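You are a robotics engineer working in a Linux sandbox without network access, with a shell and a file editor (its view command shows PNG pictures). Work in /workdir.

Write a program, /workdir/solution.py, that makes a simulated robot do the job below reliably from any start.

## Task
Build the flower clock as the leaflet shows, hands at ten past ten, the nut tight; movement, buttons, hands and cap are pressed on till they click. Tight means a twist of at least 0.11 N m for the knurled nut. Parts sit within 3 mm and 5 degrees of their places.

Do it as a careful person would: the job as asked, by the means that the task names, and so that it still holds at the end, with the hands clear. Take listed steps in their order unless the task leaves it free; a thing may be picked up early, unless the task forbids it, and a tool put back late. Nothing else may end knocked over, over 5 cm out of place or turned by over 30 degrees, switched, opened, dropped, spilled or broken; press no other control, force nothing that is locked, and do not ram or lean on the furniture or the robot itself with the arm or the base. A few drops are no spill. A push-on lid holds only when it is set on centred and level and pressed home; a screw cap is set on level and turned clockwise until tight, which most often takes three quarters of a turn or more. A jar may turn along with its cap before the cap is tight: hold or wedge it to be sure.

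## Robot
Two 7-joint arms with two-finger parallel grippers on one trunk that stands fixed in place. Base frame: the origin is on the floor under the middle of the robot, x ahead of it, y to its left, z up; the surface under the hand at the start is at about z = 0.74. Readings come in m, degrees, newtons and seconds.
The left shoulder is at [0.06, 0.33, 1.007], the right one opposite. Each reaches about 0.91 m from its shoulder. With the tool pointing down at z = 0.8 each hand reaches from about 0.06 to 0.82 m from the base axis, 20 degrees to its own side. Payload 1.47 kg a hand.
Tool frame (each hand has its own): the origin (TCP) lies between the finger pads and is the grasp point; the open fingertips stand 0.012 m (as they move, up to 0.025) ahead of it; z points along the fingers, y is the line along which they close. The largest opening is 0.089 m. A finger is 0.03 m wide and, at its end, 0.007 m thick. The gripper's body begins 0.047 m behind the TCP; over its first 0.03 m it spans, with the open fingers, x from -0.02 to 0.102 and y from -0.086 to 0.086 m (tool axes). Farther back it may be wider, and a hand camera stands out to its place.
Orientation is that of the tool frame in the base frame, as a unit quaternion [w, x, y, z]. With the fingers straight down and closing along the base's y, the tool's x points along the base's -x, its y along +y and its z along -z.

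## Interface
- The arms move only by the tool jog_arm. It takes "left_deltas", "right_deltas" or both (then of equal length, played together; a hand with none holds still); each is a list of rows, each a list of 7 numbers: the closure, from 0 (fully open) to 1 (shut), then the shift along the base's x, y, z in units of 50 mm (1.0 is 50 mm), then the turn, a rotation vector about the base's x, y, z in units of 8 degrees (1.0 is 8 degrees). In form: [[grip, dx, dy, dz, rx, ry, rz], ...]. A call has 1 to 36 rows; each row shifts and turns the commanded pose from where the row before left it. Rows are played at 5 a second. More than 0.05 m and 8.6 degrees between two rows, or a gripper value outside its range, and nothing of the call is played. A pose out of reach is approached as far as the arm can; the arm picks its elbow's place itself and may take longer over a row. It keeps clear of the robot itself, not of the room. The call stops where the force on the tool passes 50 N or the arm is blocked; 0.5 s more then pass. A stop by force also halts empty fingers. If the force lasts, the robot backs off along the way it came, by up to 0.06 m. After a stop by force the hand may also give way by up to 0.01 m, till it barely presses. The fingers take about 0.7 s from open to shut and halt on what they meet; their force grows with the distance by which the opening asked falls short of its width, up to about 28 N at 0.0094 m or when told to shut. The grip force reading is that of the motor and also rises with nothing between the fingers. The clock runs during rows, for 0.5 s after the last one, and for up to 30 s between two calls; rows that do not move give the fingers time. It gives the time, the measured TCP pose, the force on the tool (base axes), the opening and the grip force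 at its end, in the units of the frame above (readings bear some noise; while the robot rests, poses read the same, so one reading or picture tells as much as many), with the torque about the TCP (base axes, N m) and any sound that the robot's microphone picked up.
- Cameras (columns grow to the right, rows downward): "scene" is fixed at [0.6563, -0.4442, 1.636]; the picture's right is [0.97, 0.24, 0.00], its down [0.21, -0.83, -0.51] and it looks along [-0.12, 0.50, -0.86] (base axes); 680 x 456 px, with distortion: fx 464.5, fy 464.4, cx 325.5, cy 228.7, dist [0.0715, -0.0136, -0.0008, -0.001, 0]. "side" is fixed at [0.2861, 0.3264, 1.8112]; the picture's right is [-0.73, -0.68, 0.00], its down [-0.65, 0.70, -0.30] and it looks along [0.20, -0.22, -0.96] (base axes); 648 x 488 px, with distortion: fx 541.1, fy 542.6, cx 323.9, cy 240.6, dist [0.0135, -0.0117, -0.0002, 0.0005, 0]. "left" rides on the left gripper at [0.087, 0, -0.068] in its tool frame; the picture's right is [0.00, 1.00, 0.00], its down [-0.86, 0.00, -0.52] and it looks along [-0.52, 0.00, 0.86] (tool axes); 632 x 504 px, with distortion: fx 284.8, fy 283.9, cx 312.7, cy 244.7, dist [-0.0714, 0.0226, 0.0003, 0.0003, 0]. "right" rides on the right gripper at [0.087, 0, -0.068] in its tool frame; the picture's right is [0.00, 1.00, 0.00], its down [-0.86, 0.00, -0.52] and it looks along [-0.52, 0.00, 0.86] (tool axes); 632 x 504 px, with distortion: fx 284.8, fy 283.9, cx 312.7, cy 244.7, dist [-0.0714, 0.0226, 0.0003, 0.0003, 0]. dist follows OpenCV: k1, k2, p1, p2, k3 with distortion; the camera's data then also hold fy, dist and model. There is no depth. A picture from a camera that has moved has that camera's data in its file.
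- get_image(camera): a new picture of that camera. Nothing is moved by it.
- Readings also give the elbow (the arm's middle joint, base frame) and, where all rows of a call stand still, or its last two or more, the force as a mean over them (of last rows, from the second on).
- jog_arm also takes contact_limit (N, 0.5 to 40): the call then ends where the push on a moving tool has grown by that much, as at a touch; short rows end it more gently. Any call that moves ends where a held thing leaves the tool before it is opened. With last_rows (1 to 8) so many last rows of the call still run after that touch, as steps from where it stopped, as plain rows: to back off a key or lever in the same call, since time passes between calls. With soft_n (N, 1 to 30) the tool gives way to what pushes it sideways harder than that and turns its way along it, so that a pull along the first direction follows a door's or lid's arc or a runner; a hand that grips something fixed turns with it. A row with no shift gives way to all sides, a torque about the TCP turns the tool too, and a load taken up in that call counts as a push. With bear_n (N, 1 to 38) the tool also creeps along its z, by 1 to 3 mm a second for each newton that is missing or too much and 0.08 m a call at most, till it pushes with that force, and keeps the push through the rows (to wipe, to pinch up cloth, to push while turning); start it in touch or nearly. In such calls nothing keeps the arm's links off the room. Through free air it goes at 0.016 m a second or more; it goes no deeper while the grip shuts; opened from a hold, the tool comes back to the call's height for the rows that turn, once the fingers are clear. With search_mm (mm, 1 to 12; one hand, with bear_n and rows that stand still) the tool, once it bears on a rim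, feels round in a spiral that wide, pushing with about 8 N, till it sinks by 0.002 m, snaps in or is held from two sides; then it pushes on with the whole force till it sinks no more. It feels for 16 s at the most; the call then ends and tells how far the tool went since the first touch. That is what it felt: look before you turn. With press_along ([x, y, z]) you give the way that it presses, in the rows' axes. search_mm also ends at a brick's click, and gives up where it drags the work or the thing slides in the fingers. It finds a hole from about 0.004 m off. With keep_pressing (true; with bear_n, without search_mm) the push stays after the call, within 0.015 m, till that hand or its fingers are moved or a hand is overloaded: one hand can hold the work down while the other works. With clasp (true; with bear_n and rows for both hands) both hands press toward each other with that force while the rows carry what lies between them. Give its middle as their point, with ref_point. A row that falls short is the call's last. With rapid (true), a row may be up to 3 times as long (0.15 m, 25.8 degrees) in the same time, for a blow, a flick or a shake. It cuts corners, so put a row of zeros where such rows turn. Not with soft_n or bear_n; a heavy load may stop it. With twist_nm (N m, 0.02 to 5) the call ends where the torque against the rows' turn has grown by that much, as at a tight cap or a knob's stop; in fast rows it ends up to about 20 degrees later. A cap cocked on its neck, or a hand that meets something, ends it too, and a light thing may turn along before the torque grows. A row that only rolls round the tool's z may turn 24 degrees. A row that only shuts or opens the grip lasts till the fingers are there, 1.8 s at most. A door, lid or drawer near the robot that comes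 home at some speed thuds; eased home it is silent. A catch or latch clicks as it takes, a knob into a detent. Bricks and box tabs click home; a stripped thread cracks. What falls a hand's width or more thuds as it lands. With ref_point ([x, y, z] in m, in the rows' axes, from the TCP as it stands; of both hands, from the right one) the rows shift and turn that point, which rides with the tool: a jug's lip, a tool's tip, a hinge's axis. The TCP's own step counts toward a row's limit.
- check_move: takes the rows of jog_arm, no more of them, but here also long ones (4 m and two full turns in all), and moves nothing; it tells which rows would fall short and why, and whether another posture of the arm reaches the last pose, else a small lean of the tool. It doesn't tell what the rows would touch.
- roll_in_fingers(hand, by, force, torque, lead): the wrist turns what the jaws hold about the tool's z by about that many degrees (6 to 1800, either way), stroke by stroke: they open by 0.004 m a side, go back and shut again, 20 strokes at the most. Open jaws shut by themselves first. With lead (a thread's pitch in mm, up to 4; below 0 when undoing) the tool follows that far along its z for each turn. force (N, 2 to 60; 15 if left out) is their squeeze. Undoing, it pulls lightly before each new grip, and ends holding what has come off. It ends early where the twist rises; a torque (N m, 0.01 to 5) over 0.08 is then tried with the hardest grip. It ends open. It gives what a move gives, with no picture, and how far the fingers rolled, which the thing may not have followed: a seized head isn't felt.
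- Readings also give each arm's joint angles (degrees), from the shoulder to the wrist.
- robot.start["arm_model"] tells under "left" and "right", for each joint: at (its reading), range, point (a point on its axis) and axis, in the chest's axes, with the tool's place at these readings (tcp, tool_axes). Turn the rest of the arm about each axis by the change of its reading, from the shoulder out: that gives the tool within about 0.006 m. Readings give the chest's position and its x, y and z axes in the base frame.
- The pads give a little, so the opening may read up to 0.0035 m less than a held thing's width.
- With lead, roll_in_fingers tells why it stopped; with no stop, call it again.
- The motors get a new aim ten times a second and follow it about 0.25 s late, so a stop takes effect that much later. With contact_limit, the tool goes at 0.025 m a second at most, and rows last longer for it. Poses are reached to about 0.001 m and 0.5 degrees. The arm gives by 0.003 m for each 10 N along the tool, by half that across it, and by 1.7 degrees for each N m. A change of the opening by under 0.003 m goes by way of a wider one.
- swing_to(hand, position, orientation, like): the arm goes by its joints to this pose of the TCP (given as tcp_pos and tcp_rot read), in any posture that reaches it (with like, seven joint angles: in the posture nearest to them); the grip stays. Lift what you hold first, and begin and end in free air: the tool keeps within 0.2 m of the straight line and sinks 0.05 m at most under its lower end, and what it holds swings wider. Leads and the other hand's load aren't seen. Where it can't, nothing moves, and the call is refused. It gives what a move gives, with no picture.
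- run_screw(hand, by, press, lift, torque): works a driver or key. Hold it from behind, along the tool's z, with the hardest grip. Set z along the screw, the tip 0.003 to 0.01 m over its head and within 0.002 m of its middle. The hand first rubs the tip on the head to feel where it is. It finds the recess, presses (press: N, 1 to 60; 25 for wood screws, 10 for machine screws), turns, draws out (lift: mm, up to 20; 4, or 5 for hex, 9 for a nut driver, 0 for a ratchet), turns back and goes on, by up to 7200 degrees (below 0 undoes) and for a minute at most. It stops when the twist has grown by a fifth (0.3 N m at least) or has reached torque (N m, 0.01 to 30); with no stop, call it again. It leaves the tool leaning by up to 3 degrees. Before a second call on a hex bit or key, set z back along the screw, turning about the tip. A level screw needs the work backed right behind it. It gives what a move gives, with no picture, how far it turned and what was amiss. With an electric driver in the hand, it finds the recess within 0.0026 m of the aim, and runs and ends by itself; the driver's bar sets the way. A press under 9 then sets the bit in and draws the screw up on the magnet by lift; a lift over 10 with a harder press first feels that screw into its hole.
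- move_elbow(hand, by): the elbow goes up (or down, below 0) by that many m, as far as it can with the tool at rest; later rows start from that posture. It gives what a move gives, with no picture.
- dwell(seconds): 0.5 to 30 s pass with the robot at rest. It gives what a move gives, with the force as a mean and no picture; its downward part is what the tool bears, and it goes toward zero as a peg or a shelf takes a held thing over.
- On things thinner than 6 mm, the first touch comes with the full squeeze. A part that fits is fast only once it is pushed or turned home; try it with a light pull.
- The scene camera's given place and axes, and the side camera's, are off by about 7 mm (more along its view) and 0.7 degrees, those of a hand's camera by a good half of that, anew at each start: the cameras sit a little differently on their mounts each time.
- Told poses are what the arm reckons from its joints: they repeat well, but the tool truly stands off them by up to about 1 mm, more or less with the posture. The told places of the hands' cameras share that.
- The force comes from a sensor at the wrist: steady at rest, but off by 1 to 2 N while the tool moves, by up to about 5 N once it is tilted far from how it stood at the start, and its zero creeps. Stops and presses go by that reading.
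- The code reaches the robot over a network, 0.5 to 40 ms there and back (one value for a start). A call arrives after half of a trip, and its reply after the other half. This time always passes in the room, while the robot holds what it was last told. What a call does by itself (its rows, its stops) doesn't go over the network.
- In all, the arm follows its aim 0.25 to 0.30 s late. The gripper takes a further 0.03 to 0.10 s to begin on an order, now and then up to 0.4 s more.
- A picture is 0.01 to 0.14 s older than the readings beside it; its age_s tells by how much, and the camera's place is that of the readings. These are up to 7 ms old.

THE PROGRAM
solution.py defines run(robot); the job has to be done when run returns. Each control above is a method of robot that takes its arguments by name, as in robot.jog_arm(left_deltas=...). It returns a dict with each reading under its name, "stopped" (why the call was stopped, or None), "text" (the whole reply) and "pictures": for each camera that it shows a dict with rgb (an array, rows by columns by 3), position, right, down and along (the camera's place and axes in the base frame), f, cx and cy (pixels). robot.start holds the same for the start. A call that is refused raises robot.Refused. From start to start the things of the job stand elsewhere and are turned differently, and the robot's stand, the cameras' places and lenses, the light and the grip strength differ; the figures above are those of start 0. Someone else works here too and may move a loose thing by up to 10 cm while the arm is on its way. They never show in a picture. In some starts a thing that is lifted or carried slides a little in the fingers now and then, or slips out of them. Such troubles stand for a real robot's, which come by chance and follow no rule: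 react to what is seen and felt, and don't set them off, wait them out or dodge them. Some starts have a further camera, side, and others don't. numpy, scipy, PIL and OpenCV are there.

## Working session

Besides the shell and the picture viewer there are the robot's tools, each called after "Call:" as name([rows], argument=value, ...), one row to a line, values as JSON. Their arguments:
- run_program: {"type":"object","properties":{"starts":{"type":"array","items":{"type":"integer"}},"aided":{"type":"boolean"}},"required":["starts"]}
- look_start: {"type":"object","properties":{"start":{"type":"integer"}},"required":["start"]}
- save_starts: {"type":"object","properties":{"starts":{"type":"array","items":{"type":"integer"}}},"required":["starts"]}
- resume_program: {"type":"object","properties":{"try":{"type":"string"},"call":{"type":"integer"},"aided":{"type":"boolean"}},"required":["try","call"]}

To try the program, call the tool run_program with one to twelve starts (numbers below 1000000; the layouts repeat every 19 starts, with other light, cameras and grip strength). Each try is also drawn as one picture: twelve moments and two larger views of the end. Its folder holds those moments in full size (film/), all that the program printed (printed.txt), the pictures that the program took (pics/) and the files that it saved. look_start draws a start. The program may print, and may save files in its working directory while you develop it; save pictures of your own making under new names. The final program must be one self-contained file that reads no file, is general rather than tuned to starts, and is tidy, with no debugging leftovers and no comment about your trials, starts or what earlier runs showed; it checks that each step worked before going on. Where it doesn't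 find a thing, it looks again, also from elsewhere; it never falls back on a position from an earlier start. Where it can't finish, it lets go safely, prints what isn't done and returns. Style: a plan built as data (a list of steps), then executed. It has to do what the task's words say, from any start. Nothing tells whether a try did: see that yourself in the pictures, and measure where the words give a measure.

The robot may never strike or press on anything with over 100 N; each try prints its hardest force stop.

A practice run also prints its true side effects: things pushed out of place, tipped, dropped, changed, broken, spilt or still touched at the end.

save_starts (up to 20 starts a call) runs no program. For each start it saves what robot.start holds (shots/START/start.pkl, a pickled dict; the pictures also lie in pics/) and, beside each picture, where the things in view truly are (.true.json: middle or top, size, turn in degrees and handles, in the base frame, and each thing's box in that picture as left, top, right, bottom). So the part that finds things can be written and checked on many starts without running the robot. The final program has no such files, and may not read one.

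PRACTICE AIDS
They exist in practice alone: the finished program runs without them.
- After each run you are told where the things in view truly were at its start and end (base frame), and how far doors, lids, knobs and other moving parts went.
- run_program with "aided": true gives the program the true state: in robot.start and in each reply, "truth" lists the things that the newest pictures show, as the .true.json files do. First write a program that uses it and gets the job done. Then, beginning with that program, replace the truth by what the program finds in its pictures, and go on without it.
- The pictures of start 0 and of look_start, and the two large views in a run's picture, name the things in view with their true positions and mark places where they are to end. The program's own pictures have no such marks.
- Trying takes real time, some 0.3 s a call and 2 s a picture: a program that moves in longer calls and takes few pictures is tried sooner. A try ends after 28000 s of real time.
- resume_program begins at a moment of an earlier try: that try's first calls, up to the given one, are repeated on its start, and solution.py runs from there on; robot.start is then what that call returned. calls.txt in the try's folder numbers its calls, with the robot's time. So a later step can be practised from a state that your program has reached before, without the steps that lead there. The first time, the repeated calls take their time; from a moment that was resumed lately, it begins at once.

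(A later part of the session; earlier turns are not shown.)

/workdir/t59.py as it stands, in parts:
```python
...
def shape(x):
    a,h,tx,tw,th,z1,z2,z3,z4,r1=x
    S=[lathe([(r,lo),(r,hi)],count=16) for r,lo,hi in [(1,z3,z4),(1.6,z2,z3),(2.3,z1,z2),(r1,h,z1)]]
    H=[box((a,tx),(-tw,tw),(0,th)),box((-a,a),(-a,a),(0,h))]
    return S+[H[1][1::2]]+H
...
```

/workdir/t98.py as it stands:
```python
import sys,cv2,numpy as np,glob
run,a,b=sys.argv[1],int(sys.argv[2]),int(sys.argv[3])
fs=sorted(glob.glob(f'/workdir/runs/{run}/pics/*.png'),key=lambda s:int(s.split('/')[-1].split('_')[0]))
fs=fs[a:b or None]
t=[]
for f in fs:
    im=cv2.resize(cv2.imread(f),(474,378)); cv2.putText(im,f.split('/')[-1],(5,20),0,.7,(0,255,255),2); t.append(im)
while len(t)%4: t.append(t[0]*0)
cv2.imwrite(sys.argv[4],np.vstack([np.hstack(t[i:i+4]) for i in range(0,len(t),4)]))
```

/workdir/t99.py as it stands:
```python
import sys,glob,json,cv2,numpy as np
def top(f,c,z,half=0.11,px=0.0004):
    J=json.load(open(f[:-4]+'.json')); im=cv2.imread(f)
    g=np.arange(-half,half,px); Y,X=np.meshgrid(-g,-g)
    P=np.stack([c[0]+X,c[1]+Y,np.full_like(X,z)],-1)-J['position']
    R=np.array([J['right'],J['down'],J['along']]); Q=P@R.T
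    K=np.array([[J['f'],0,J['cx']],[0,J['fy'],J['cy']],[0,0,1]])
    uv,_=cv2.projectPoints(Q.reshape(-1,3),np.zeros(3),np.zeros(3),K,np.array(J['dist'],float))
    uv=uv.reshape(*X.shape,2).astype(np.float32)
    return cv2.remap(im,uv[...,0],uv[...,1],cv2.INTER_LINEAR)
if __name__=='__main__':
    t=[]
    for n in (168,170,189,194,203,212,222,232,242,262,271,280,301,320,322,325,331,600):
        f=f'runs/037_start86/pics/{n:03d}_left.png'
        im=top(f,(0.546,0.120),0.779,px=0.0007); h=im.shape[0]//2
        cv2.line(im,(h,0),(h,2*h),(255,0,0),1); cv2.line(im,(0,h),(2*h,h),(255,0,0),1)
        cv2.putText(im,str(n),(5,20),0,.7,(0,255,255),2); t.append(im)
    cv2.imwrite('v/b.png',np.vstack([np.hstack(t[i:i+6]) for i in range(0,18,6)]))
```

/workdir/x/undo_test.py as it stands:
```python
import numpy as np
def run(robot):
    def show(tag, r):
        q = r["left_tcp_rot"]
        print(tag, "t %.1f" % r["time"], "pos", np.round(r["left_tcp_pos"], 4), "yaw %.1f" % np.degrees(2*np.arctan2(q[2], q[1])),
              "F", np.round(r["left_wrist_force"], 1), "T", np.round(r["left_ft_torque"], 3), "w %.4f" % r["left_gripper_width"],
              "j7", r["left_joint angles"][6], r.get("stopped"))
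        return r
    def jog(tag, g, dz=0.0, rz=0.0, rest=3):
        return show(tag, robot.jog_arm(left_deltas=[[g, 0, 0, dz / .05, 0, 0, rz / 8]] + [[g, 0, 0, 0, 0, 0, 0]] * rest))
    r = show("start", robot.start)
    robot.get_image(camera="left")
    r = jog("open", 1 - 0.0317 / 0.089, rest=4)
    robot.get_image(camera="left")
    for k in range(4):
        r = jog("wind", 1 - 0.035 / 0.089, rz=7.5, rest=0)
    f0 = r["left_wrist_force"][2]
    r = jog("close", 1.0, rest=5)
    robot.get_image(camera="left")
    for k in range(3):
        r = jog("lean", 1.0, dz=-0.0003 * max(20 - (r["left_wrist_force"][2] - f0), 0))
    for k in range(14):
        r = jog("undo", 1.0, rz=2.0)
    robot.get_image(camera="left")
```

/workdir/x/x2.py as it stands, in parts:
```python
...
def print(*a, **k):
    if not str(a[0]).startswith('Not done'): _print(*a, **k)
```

```bash
cd /workdir && cp solution.py x/undo_test.py && cp v/solution_run037.py solution.py && ls runs | tail -2 && cat runs/038*/printed.txt
```

```text
037_start92
038_start86
start t 480.9 pos [0.5433 0.1171 0.8071] yaw 77.2 F [ 0.2 -0.1  0. ] T [0.03 0.04 0.01] w 0.0312 j7 93.3 None
open t 482.6 pos [0.5433 0.117  0.8072] yaw 77.2 F [ 0.2  0.1 -0.2] T [-0.01  0.03  0.01] w 0.0312 j7 93.3 None
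wind t 484.0 pos [0.5431 0.1168 0.8072] yaw 84.4 F [ 0.1  0.2 -0.1] T [-0.02  0.01  0.  ] w 0.0352 j7 99.9 None
wind t 484.8 pos [0.5432 0.1167 0.8073] yaw 91.9 F [ 0.2  0.1 -0.3] T [-0.01  0.03  0.01] w 0.0352 j7 106.8 None
wind t 485.5 pos [0.5433 0.1169 0.8073] yaw 99.7 F [ 0.2  0.  -0.1] T [0.01 0.03 0.01] w 0.0352 j7 113.9 None
wind t 486.3 pos [0.5434 0.1172 0.8073] yaw 107.1 F [ 0.1  0.1 -0.1] T [-0.01  0.02  0.01] w 0.0352 j7 120.8 None
close t 488.3 pos [0.5435 0.117  0.8074] yaw 107.0 F [0.7 0.2 0.1] T [-0.03  0.02  0.02] w 0.0248 j7 120.7 None
lean t 489.8 pos [0.5435 0.117  0.8072] yaw 107.0 F [-2.9  1.5 10.3] T [0.03 0.13 0.01] w 0.0248 j7 120.6 None
lean t 491.1 pos [0.5436 0.1169 0.8065] yaw 107.0 F [-4.7  2.4 14.6] T [0.08 0.23 0.  ] w 0.0248 j7 120.6 None
lean t 492.5 pos [0.5437 0.1168 0.8065] yaw 107.0 F [-5.6  2.8 16.5] T [0.11 0.26 0.01] w 0.0248 j7 120.6 None
undo t 493.9 pos [0.5444 0.1164 0.8066] yaw 108.7 F [-5.7  2.6 17.8] T [ 0.18  0.29 -0.26] w 0.0248 j7 122.1 None
undo t 495.3 pos [0.5445 0.1165 0.8066] yaw 110.5 F [-4.4  2.4 17.3] T [ 0.12  0.35 -0.21] w 0.0248 j7 123.7 None
undo t 496.7 pos [0.5445 0.1166 0.8066] yaw 112.6 F [-3.4  2.2 15.4] T [ 0.16  0.33 -0.22] w 0.0248 j7 125.6 None
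undo t 498.1 pos [0.5446 0.1165 0.8066] yaw 114.9 F [-3.5  3.5 16.8] T [ 0.11  0.3  -0.18] w 0.0248 j7 127.8 None
undo t 499.5 pos [0.5446 0.1166 0.8066] yaw 116.6 F [-3.5  2.5 15.4] T [ 0.11  0.31 -0.18] w 0.0248 j7 129.3 None
undo t 500.9 pos [0.5446 0.1166 0.8066] yaw 118.6 F [-3.9  3.2 17. ] T [ 0.09  0.29 -0.16] w 0.0248 j7 131.2 None
undo t 502.3 pos [0.5448 0.1164 0.8066] yaw 120.7 F [-2.7  2.3 14.9] T [ 0.1   0.26 -0.14] w 0.0244 j7 133.0 None
undo t 503.6 pos [0.5449 0.1162 0.8066] yaw 122.8 F [-2.7  2.7 15. ] T [ 0.11  0.24 -0.14] w 0.0244 j7 135.0 None
undo t 505.0 pos [0.5451 0.1161 0.8067] yaw 124.7 F [-3.   1.8 15.1] T [ 0.1   0.12 -0.07] w 0.0240 j7 136.8 None
undo t 506.4 pos [0.5452 0.1161 0.8067] yaw 126.9 F [-4.2  2.4 17.3] T [ 0.1   0.14 -0.06] w 0.0240 j7 138.8 None
undo t 507.8 pos [0.5453 0.116  0.8067] yaw 129.3 F [-3.3  1.1 15.4] T [0.09 0.22 0.18] w 0.0236 j7 140.9 None
undo t 509.2 pos [0.5454 0.1159 0.8068] yaw 131.2 F [-1.1  0.2 13.7] T [0.2  0.38 0.09] w 0.0232 j7 142.6 None
undo t 510.6 pos [0.5456 0.1158 0.8068] yaw 133.0 F [-1.   0.5 14.3] T [ 0.08  0.21 -0.04] w 0.0232 j7 144.3 None
undo t 512.0 pos [0.5458 0.1154 0.8067] yaw 134.6 F [-1.7  1.3 16.4] T [ 0.1   0.18 -0.23] w 0.0232 j7 145.9 None
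```

```bash
cd /workdir && cmp solution.py runs/037_start81/solution.py && echo same && cat > t100.py <<'EOF'
import glob,cv2,numpy as np
from t99 import top
D={81:(.589,.114,-91),82:(.595,.069,-91),83:(.590,.022,-89),84:(.588,.018,-91),85:(.538,.166,-95),86:(.546,.120,-84),87:(.643,.077,-91),88:(.547,.019,-93),89:(.602,.021,-91),90:(.498,.023,-91),91:(.491,.117,-90),92:(.639,-.032,-91)}
tiles=[]
for s,(x,y,yaw) in D.items():
    fs=sorted(glob.glob(f'runs/037_start{s}/pics/*.png'),key=lambda s:int(s.split('/')[-1].split('_')[0]))
    out={}
    for name,want,z,r0,r1 in (('hour',55,.795,.004,.045),('minute',-60,.800,.004,.060)):
        a=np.radians(yaw+90+want); vals=[]
        for f in fs[-9:]:
            im=top(f,(x,y),z,half=.07,px=.0004); g=np.arange(-.07,.07,.0004); Y,X=np.meshgrid(-g,-g)
            hsv=cv2.cvtColor(im,cv2.COLOR_BGR2HSV).astype(int); b,gr,r=[im[...,k].astype(int) for k in range(3)]
            u=X*np.cos(a)+Y*np.sin(a); v=-X*np.sin(a)+Y*np.cos(a)
            m=(gr>r+4)&(gr>b-3) if name=='minute' else (r>1.3*gr)&(hsv[...,2]<170)&(hsv[...,0]<14)
            m&=(u>.014)&(u<r1)&(abs(v)<.014)
            n,lab,st,_=cv2.connectedComponentsWithStats(m.astype(np.uint8))
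            if n<2: continue
            k=1+np.argmax(st[1:,4]); m=lab==k
            us=np.arange(.020,r1-.011,.001); mid=[];wid=[]
            for q in us:
                sel=v[m&(abs(u-q)<.0005)]
                mid.append((sel.max()+sel.min())/2 if len(sel) else np.nan); wid.append(np.ptp(sel) if len(sel) else 0)
            mid=np.array(mid)
            if np.isnan(mid).any() or max(wid)<.009: continue
            p=np.polyfit(us,mid,1)
            if np.std(np.polyval(p,us)-mid)<.0003: vals.append(round(float(np.degrees(np.arctan(p[0]))),1))
        out[name]=vals
    print(s,out)
    im=top(fs[-1],(x,y),.797,half=.07,px=.0004); h=im.shape[0]//2
    for want in (55,-60):
        a=np.radians(yaw+90+want); cv2.line(im,(h,h),(int(h-170*np.sin(a)),int(h-170*np.cos(a))),(255,0,0),1)
    cv2.putText(im,str(s),(5,20),0,.7,(0,0,255),2); tiles.append(im)
cv2.imwrite('v/b.png',np.vstack([np.hstack(tiles[i:i+4]) for i in range(0,12,4)]))
EOF
timeout 200 python t100.py
```

```text
same
81 {'hour': [-4.9, -1.9, 4.6, 5.0], 'minute': [-0.4, -1.9, -2.1, -1.7, -1.8, -1.9]}
82 {'hour': [0.9, -1.3, -1.5, -1.1], 'minute': [2.3, 1.2, 0.3, 0.4, 0.2]}
83 {'hour': [-1.4], 'minute': [0.1, -1.5, -1.4, -1.1]}
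84 {'hour': [-0.9], 'minute': [0.4, -0.0, -0.1, -0.0]}
85 {'hour': [], 'minute': [0.2, 0.6, 0.5, -0.7, -0.7, -0.6]}
86 {'hour': [-1.9, -6.5, -1.4], 'minute': [-0.8, -0.8, -0.9, -0.5]}
87 {'hour': [-2.7, -1.6, 0.6], 'minute': [2.2, 0.6, -0.3, -0.5]}
88 {'hour': [-4.3, 0.5, 0.0, -0.2, -1.2], 'minute': [1.5, 0.1, -0.0, 0.5, 0.9, 2.7]}
89 {'hour': [-1.9, -3.0, -3.6, -1.5], 'minute': [0.5, -0.8, -1.0, -1.0]}
90 {'hour': [-0.2, 2.1, 1.8, 0.5, -0.7], 'minute': [0.1, -0.6, -1.6, -0.1, -0.1, -0.1, -0.2, -0.1]}
91 {'hour': [-0.6], 'minute': [0.9, 0.6, 0.1, 0.1, -0.1]}
92 {'hour': [-1.3, -1.8, 0.0], 'minute': [0.6, 0.0, -0.2, -0.2]}
```

View /workdir/v/b.png

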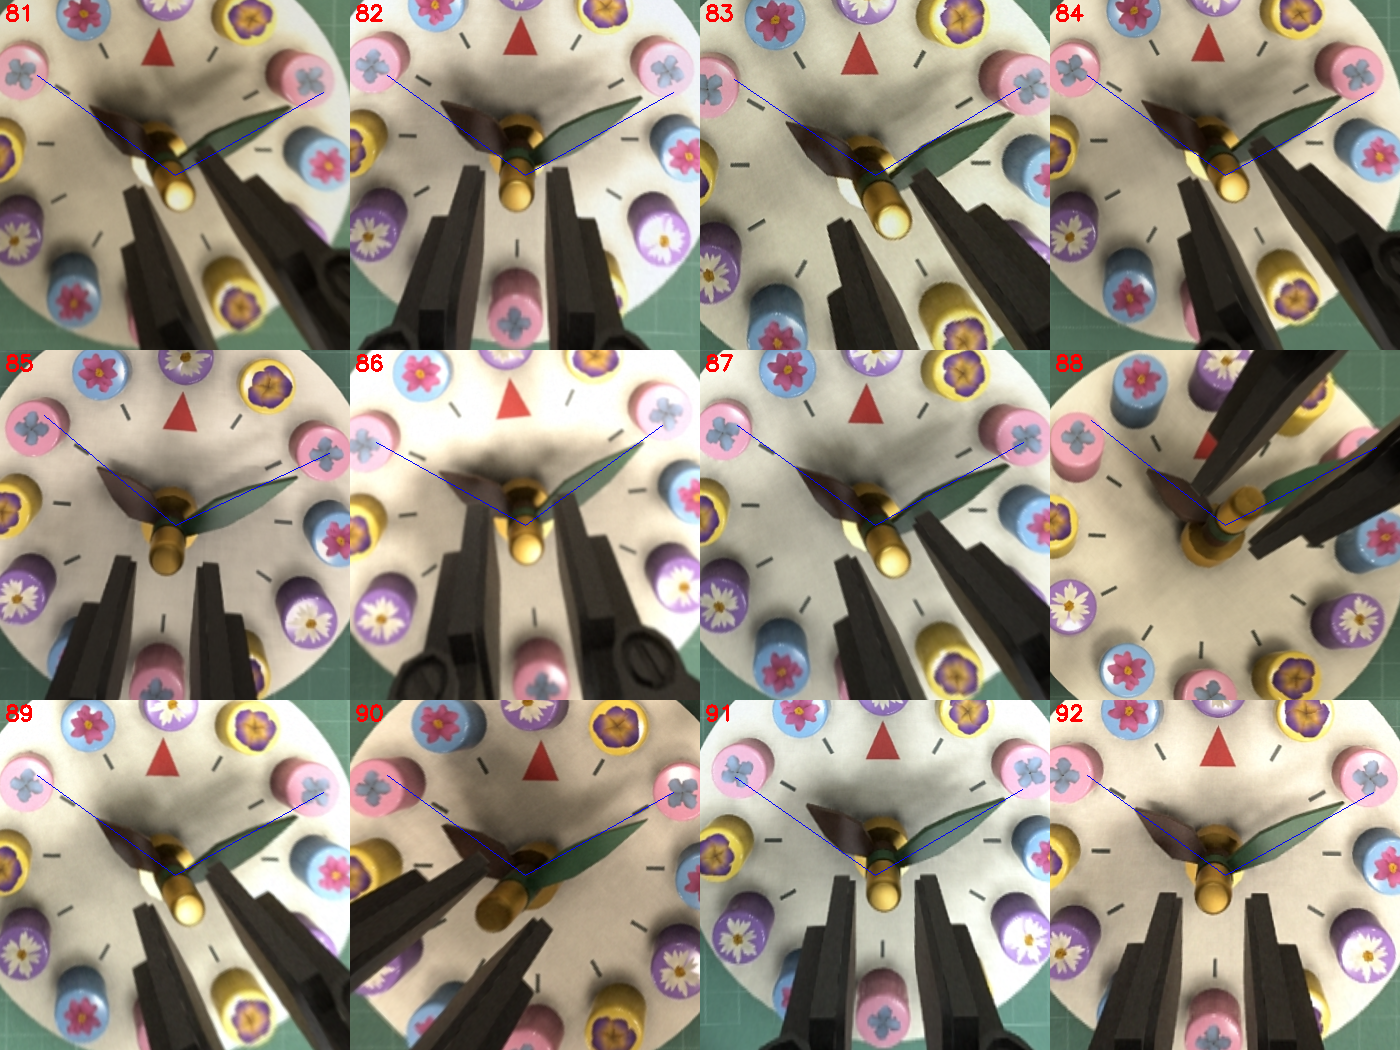

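```bash
cd /workdir && python t98.py 037_start87 10 42 v/a.png && python t98.py 037_start88 -16 0 v/b.png && python t98.py 037_start85 -20 0 v/c.png && cmp solution.py runs/037_start92/solution.py && echo same
```

```text
same
```

View /workdir/v/a.png

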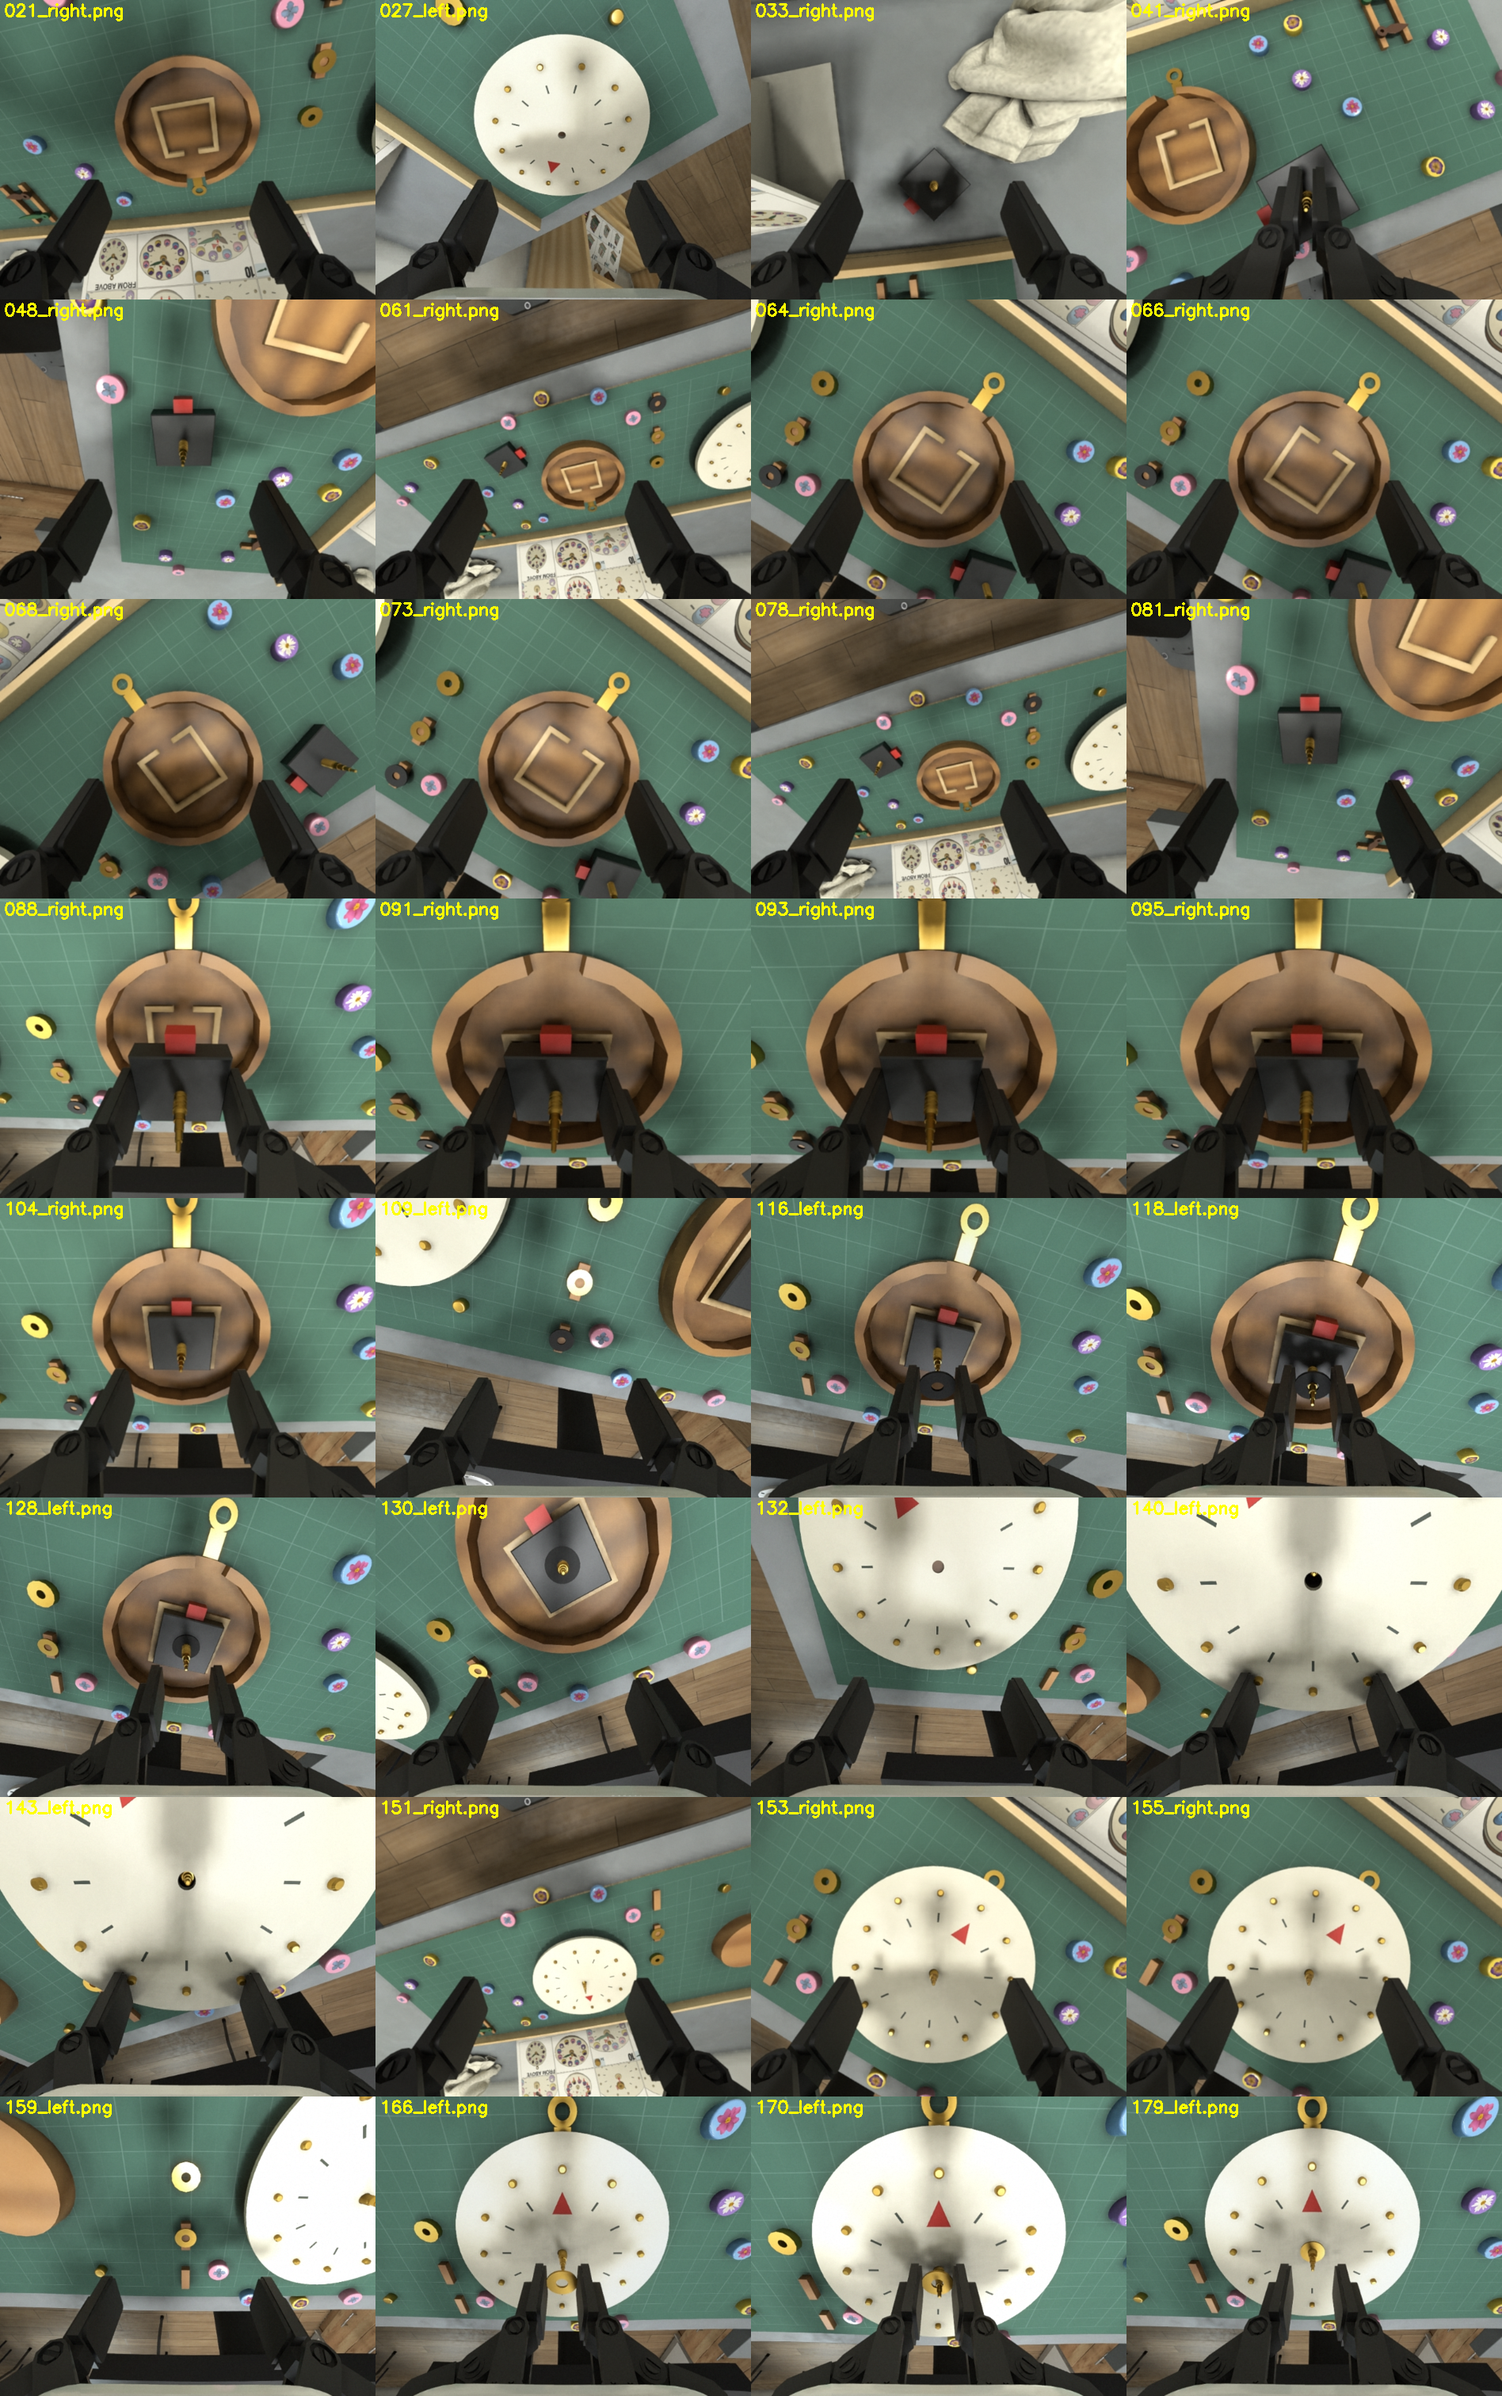

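View /workdir/v/b.png

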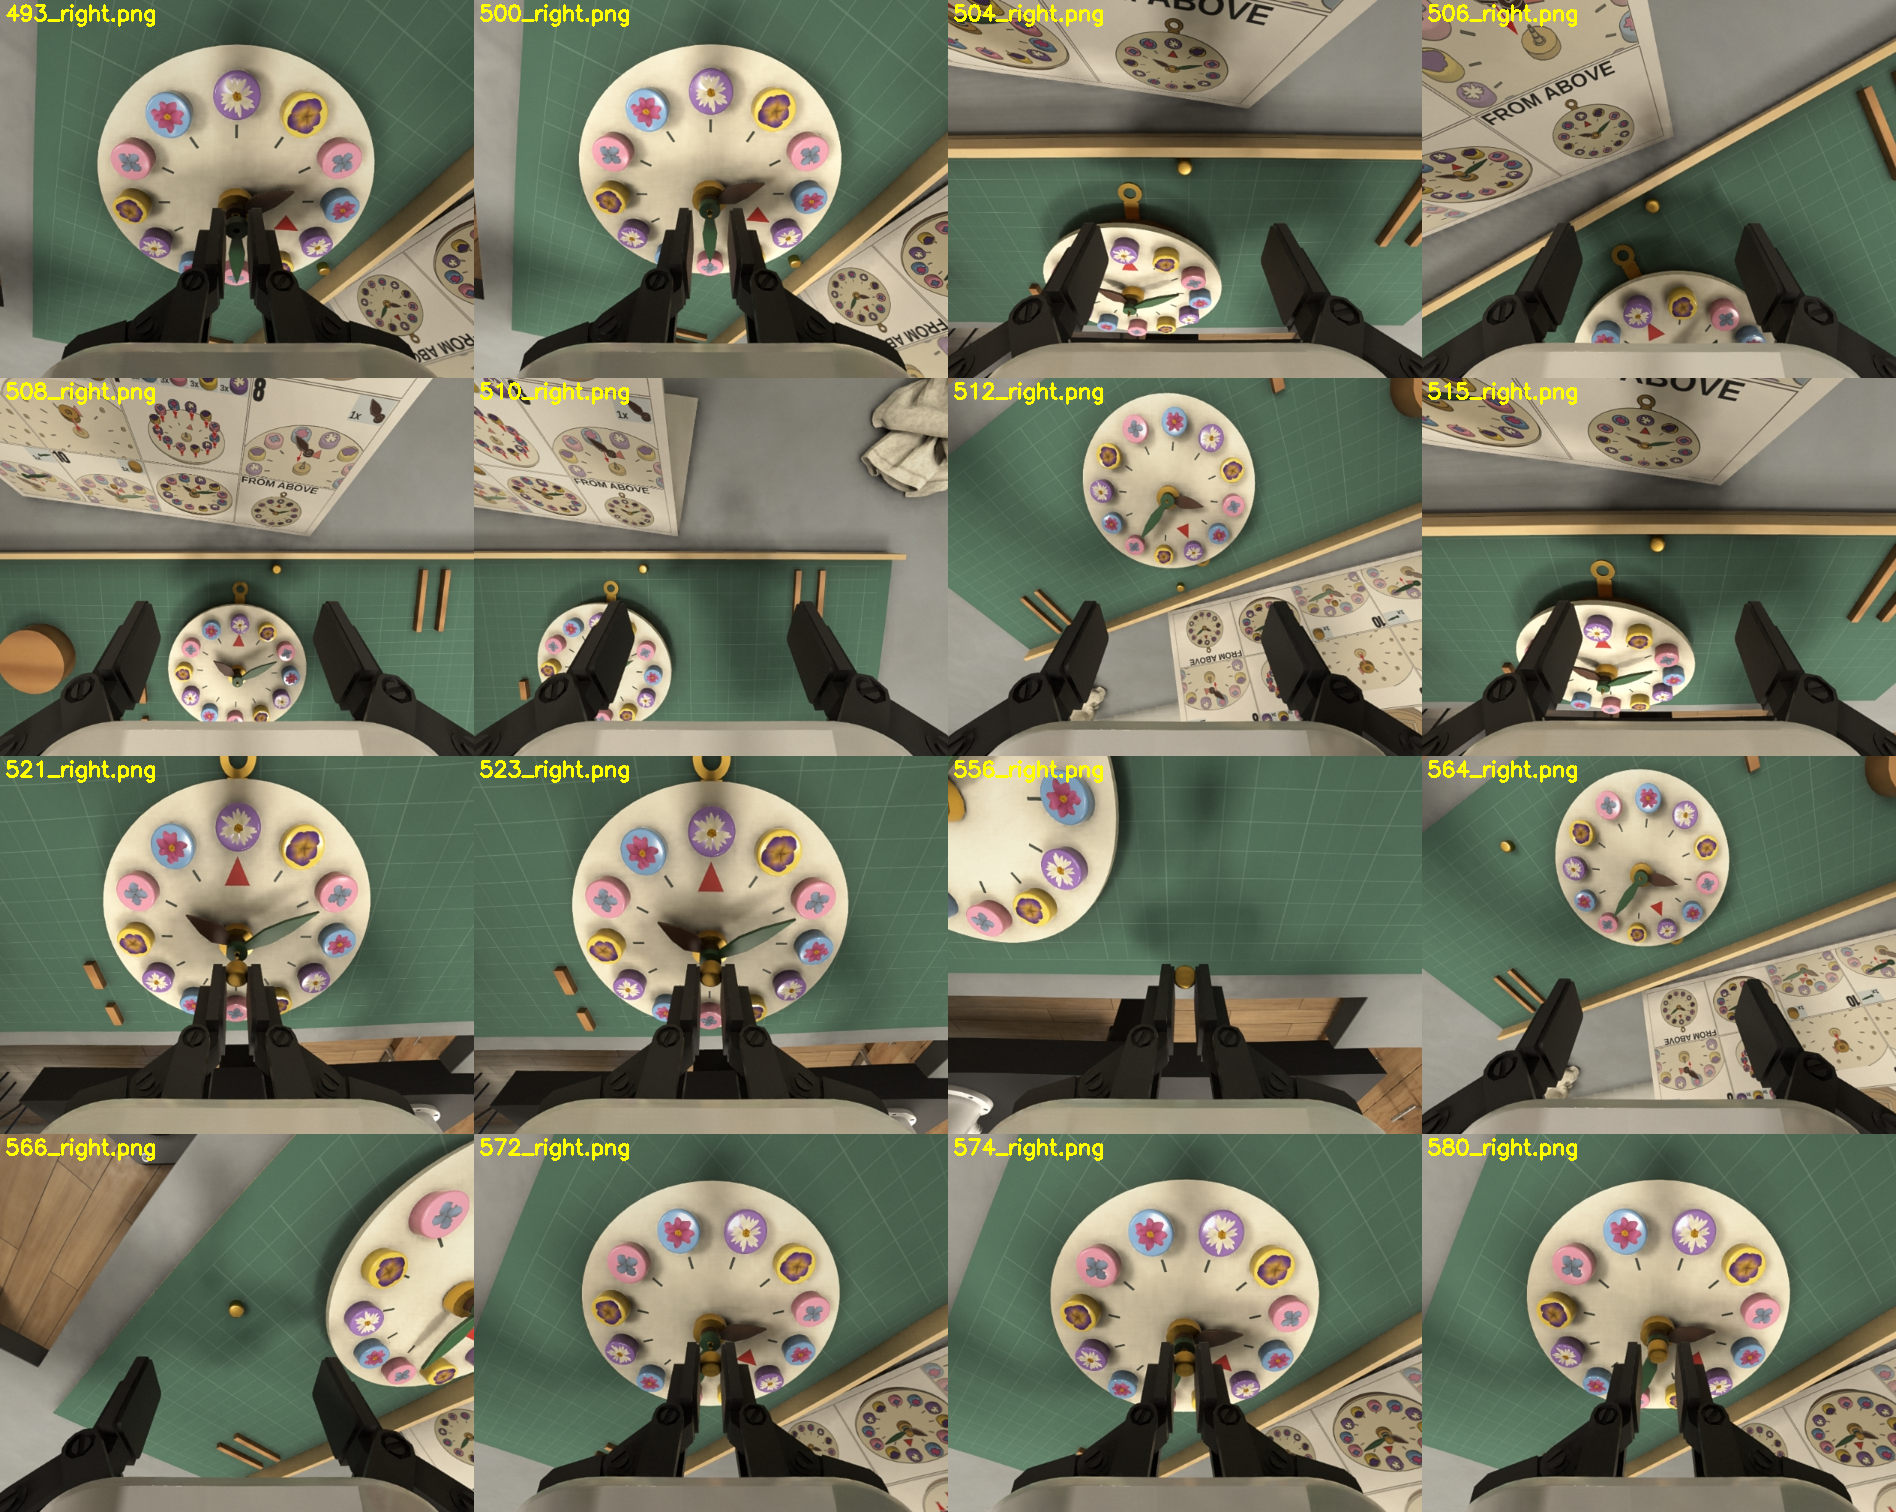

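View /workdir/v/c.png

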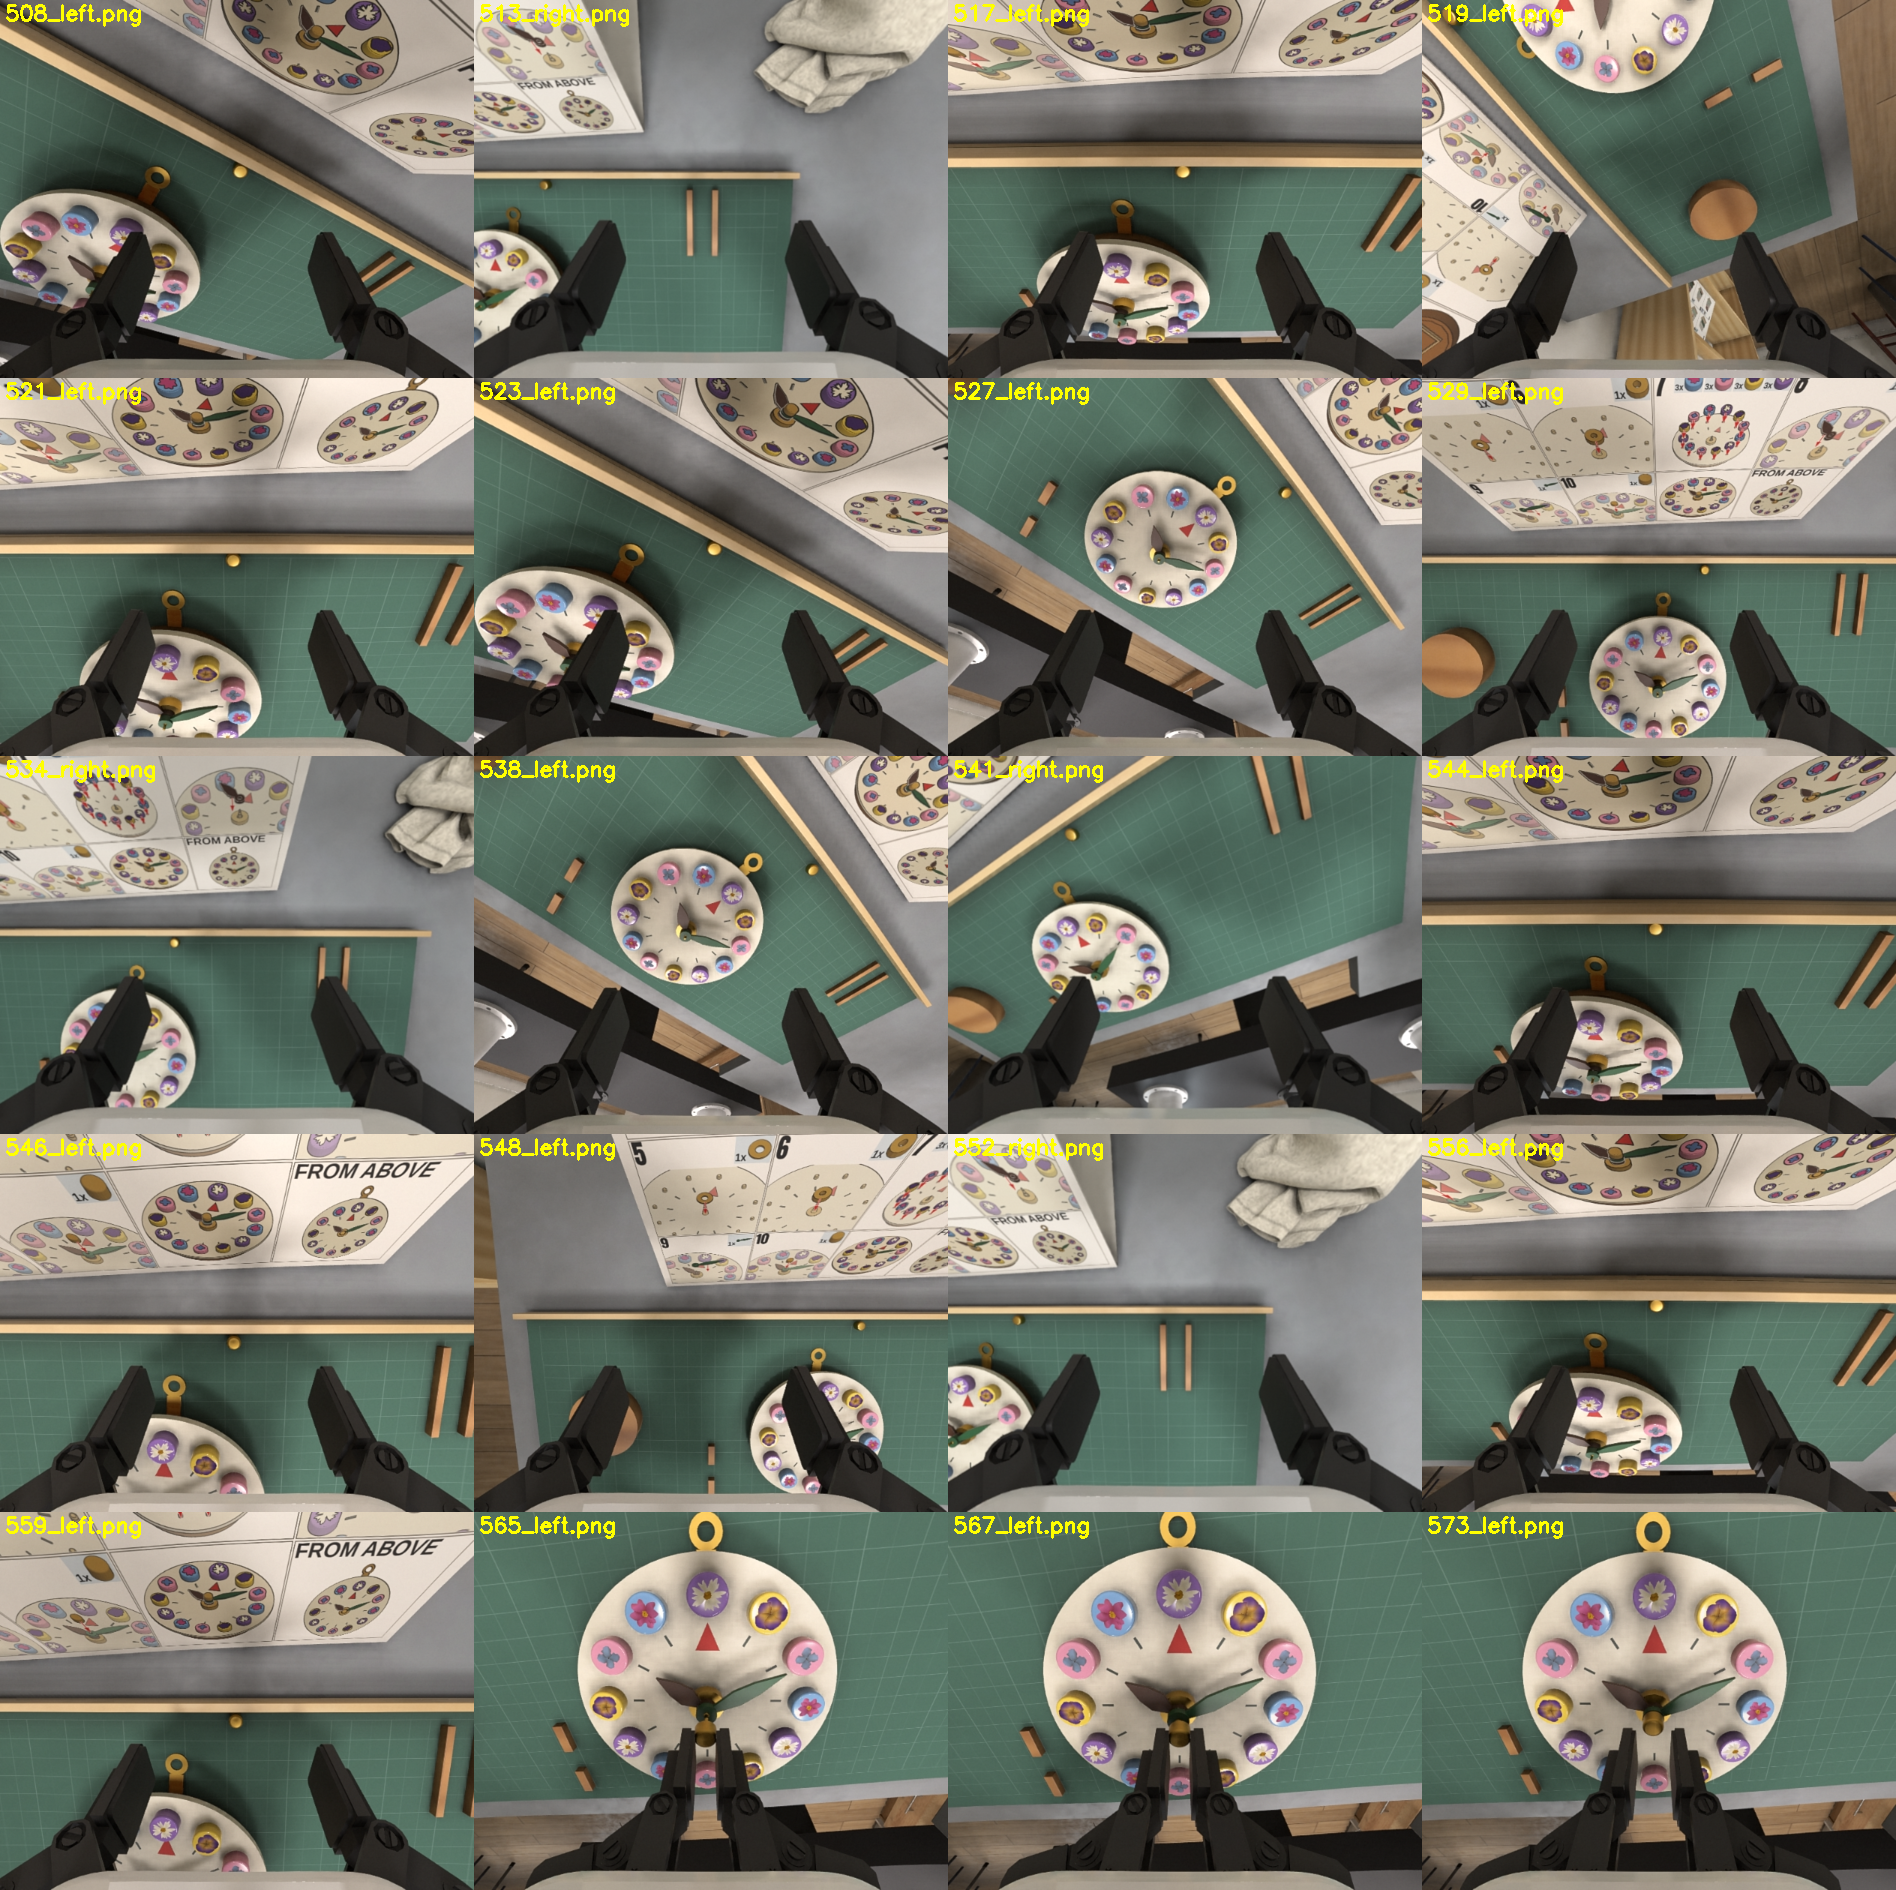

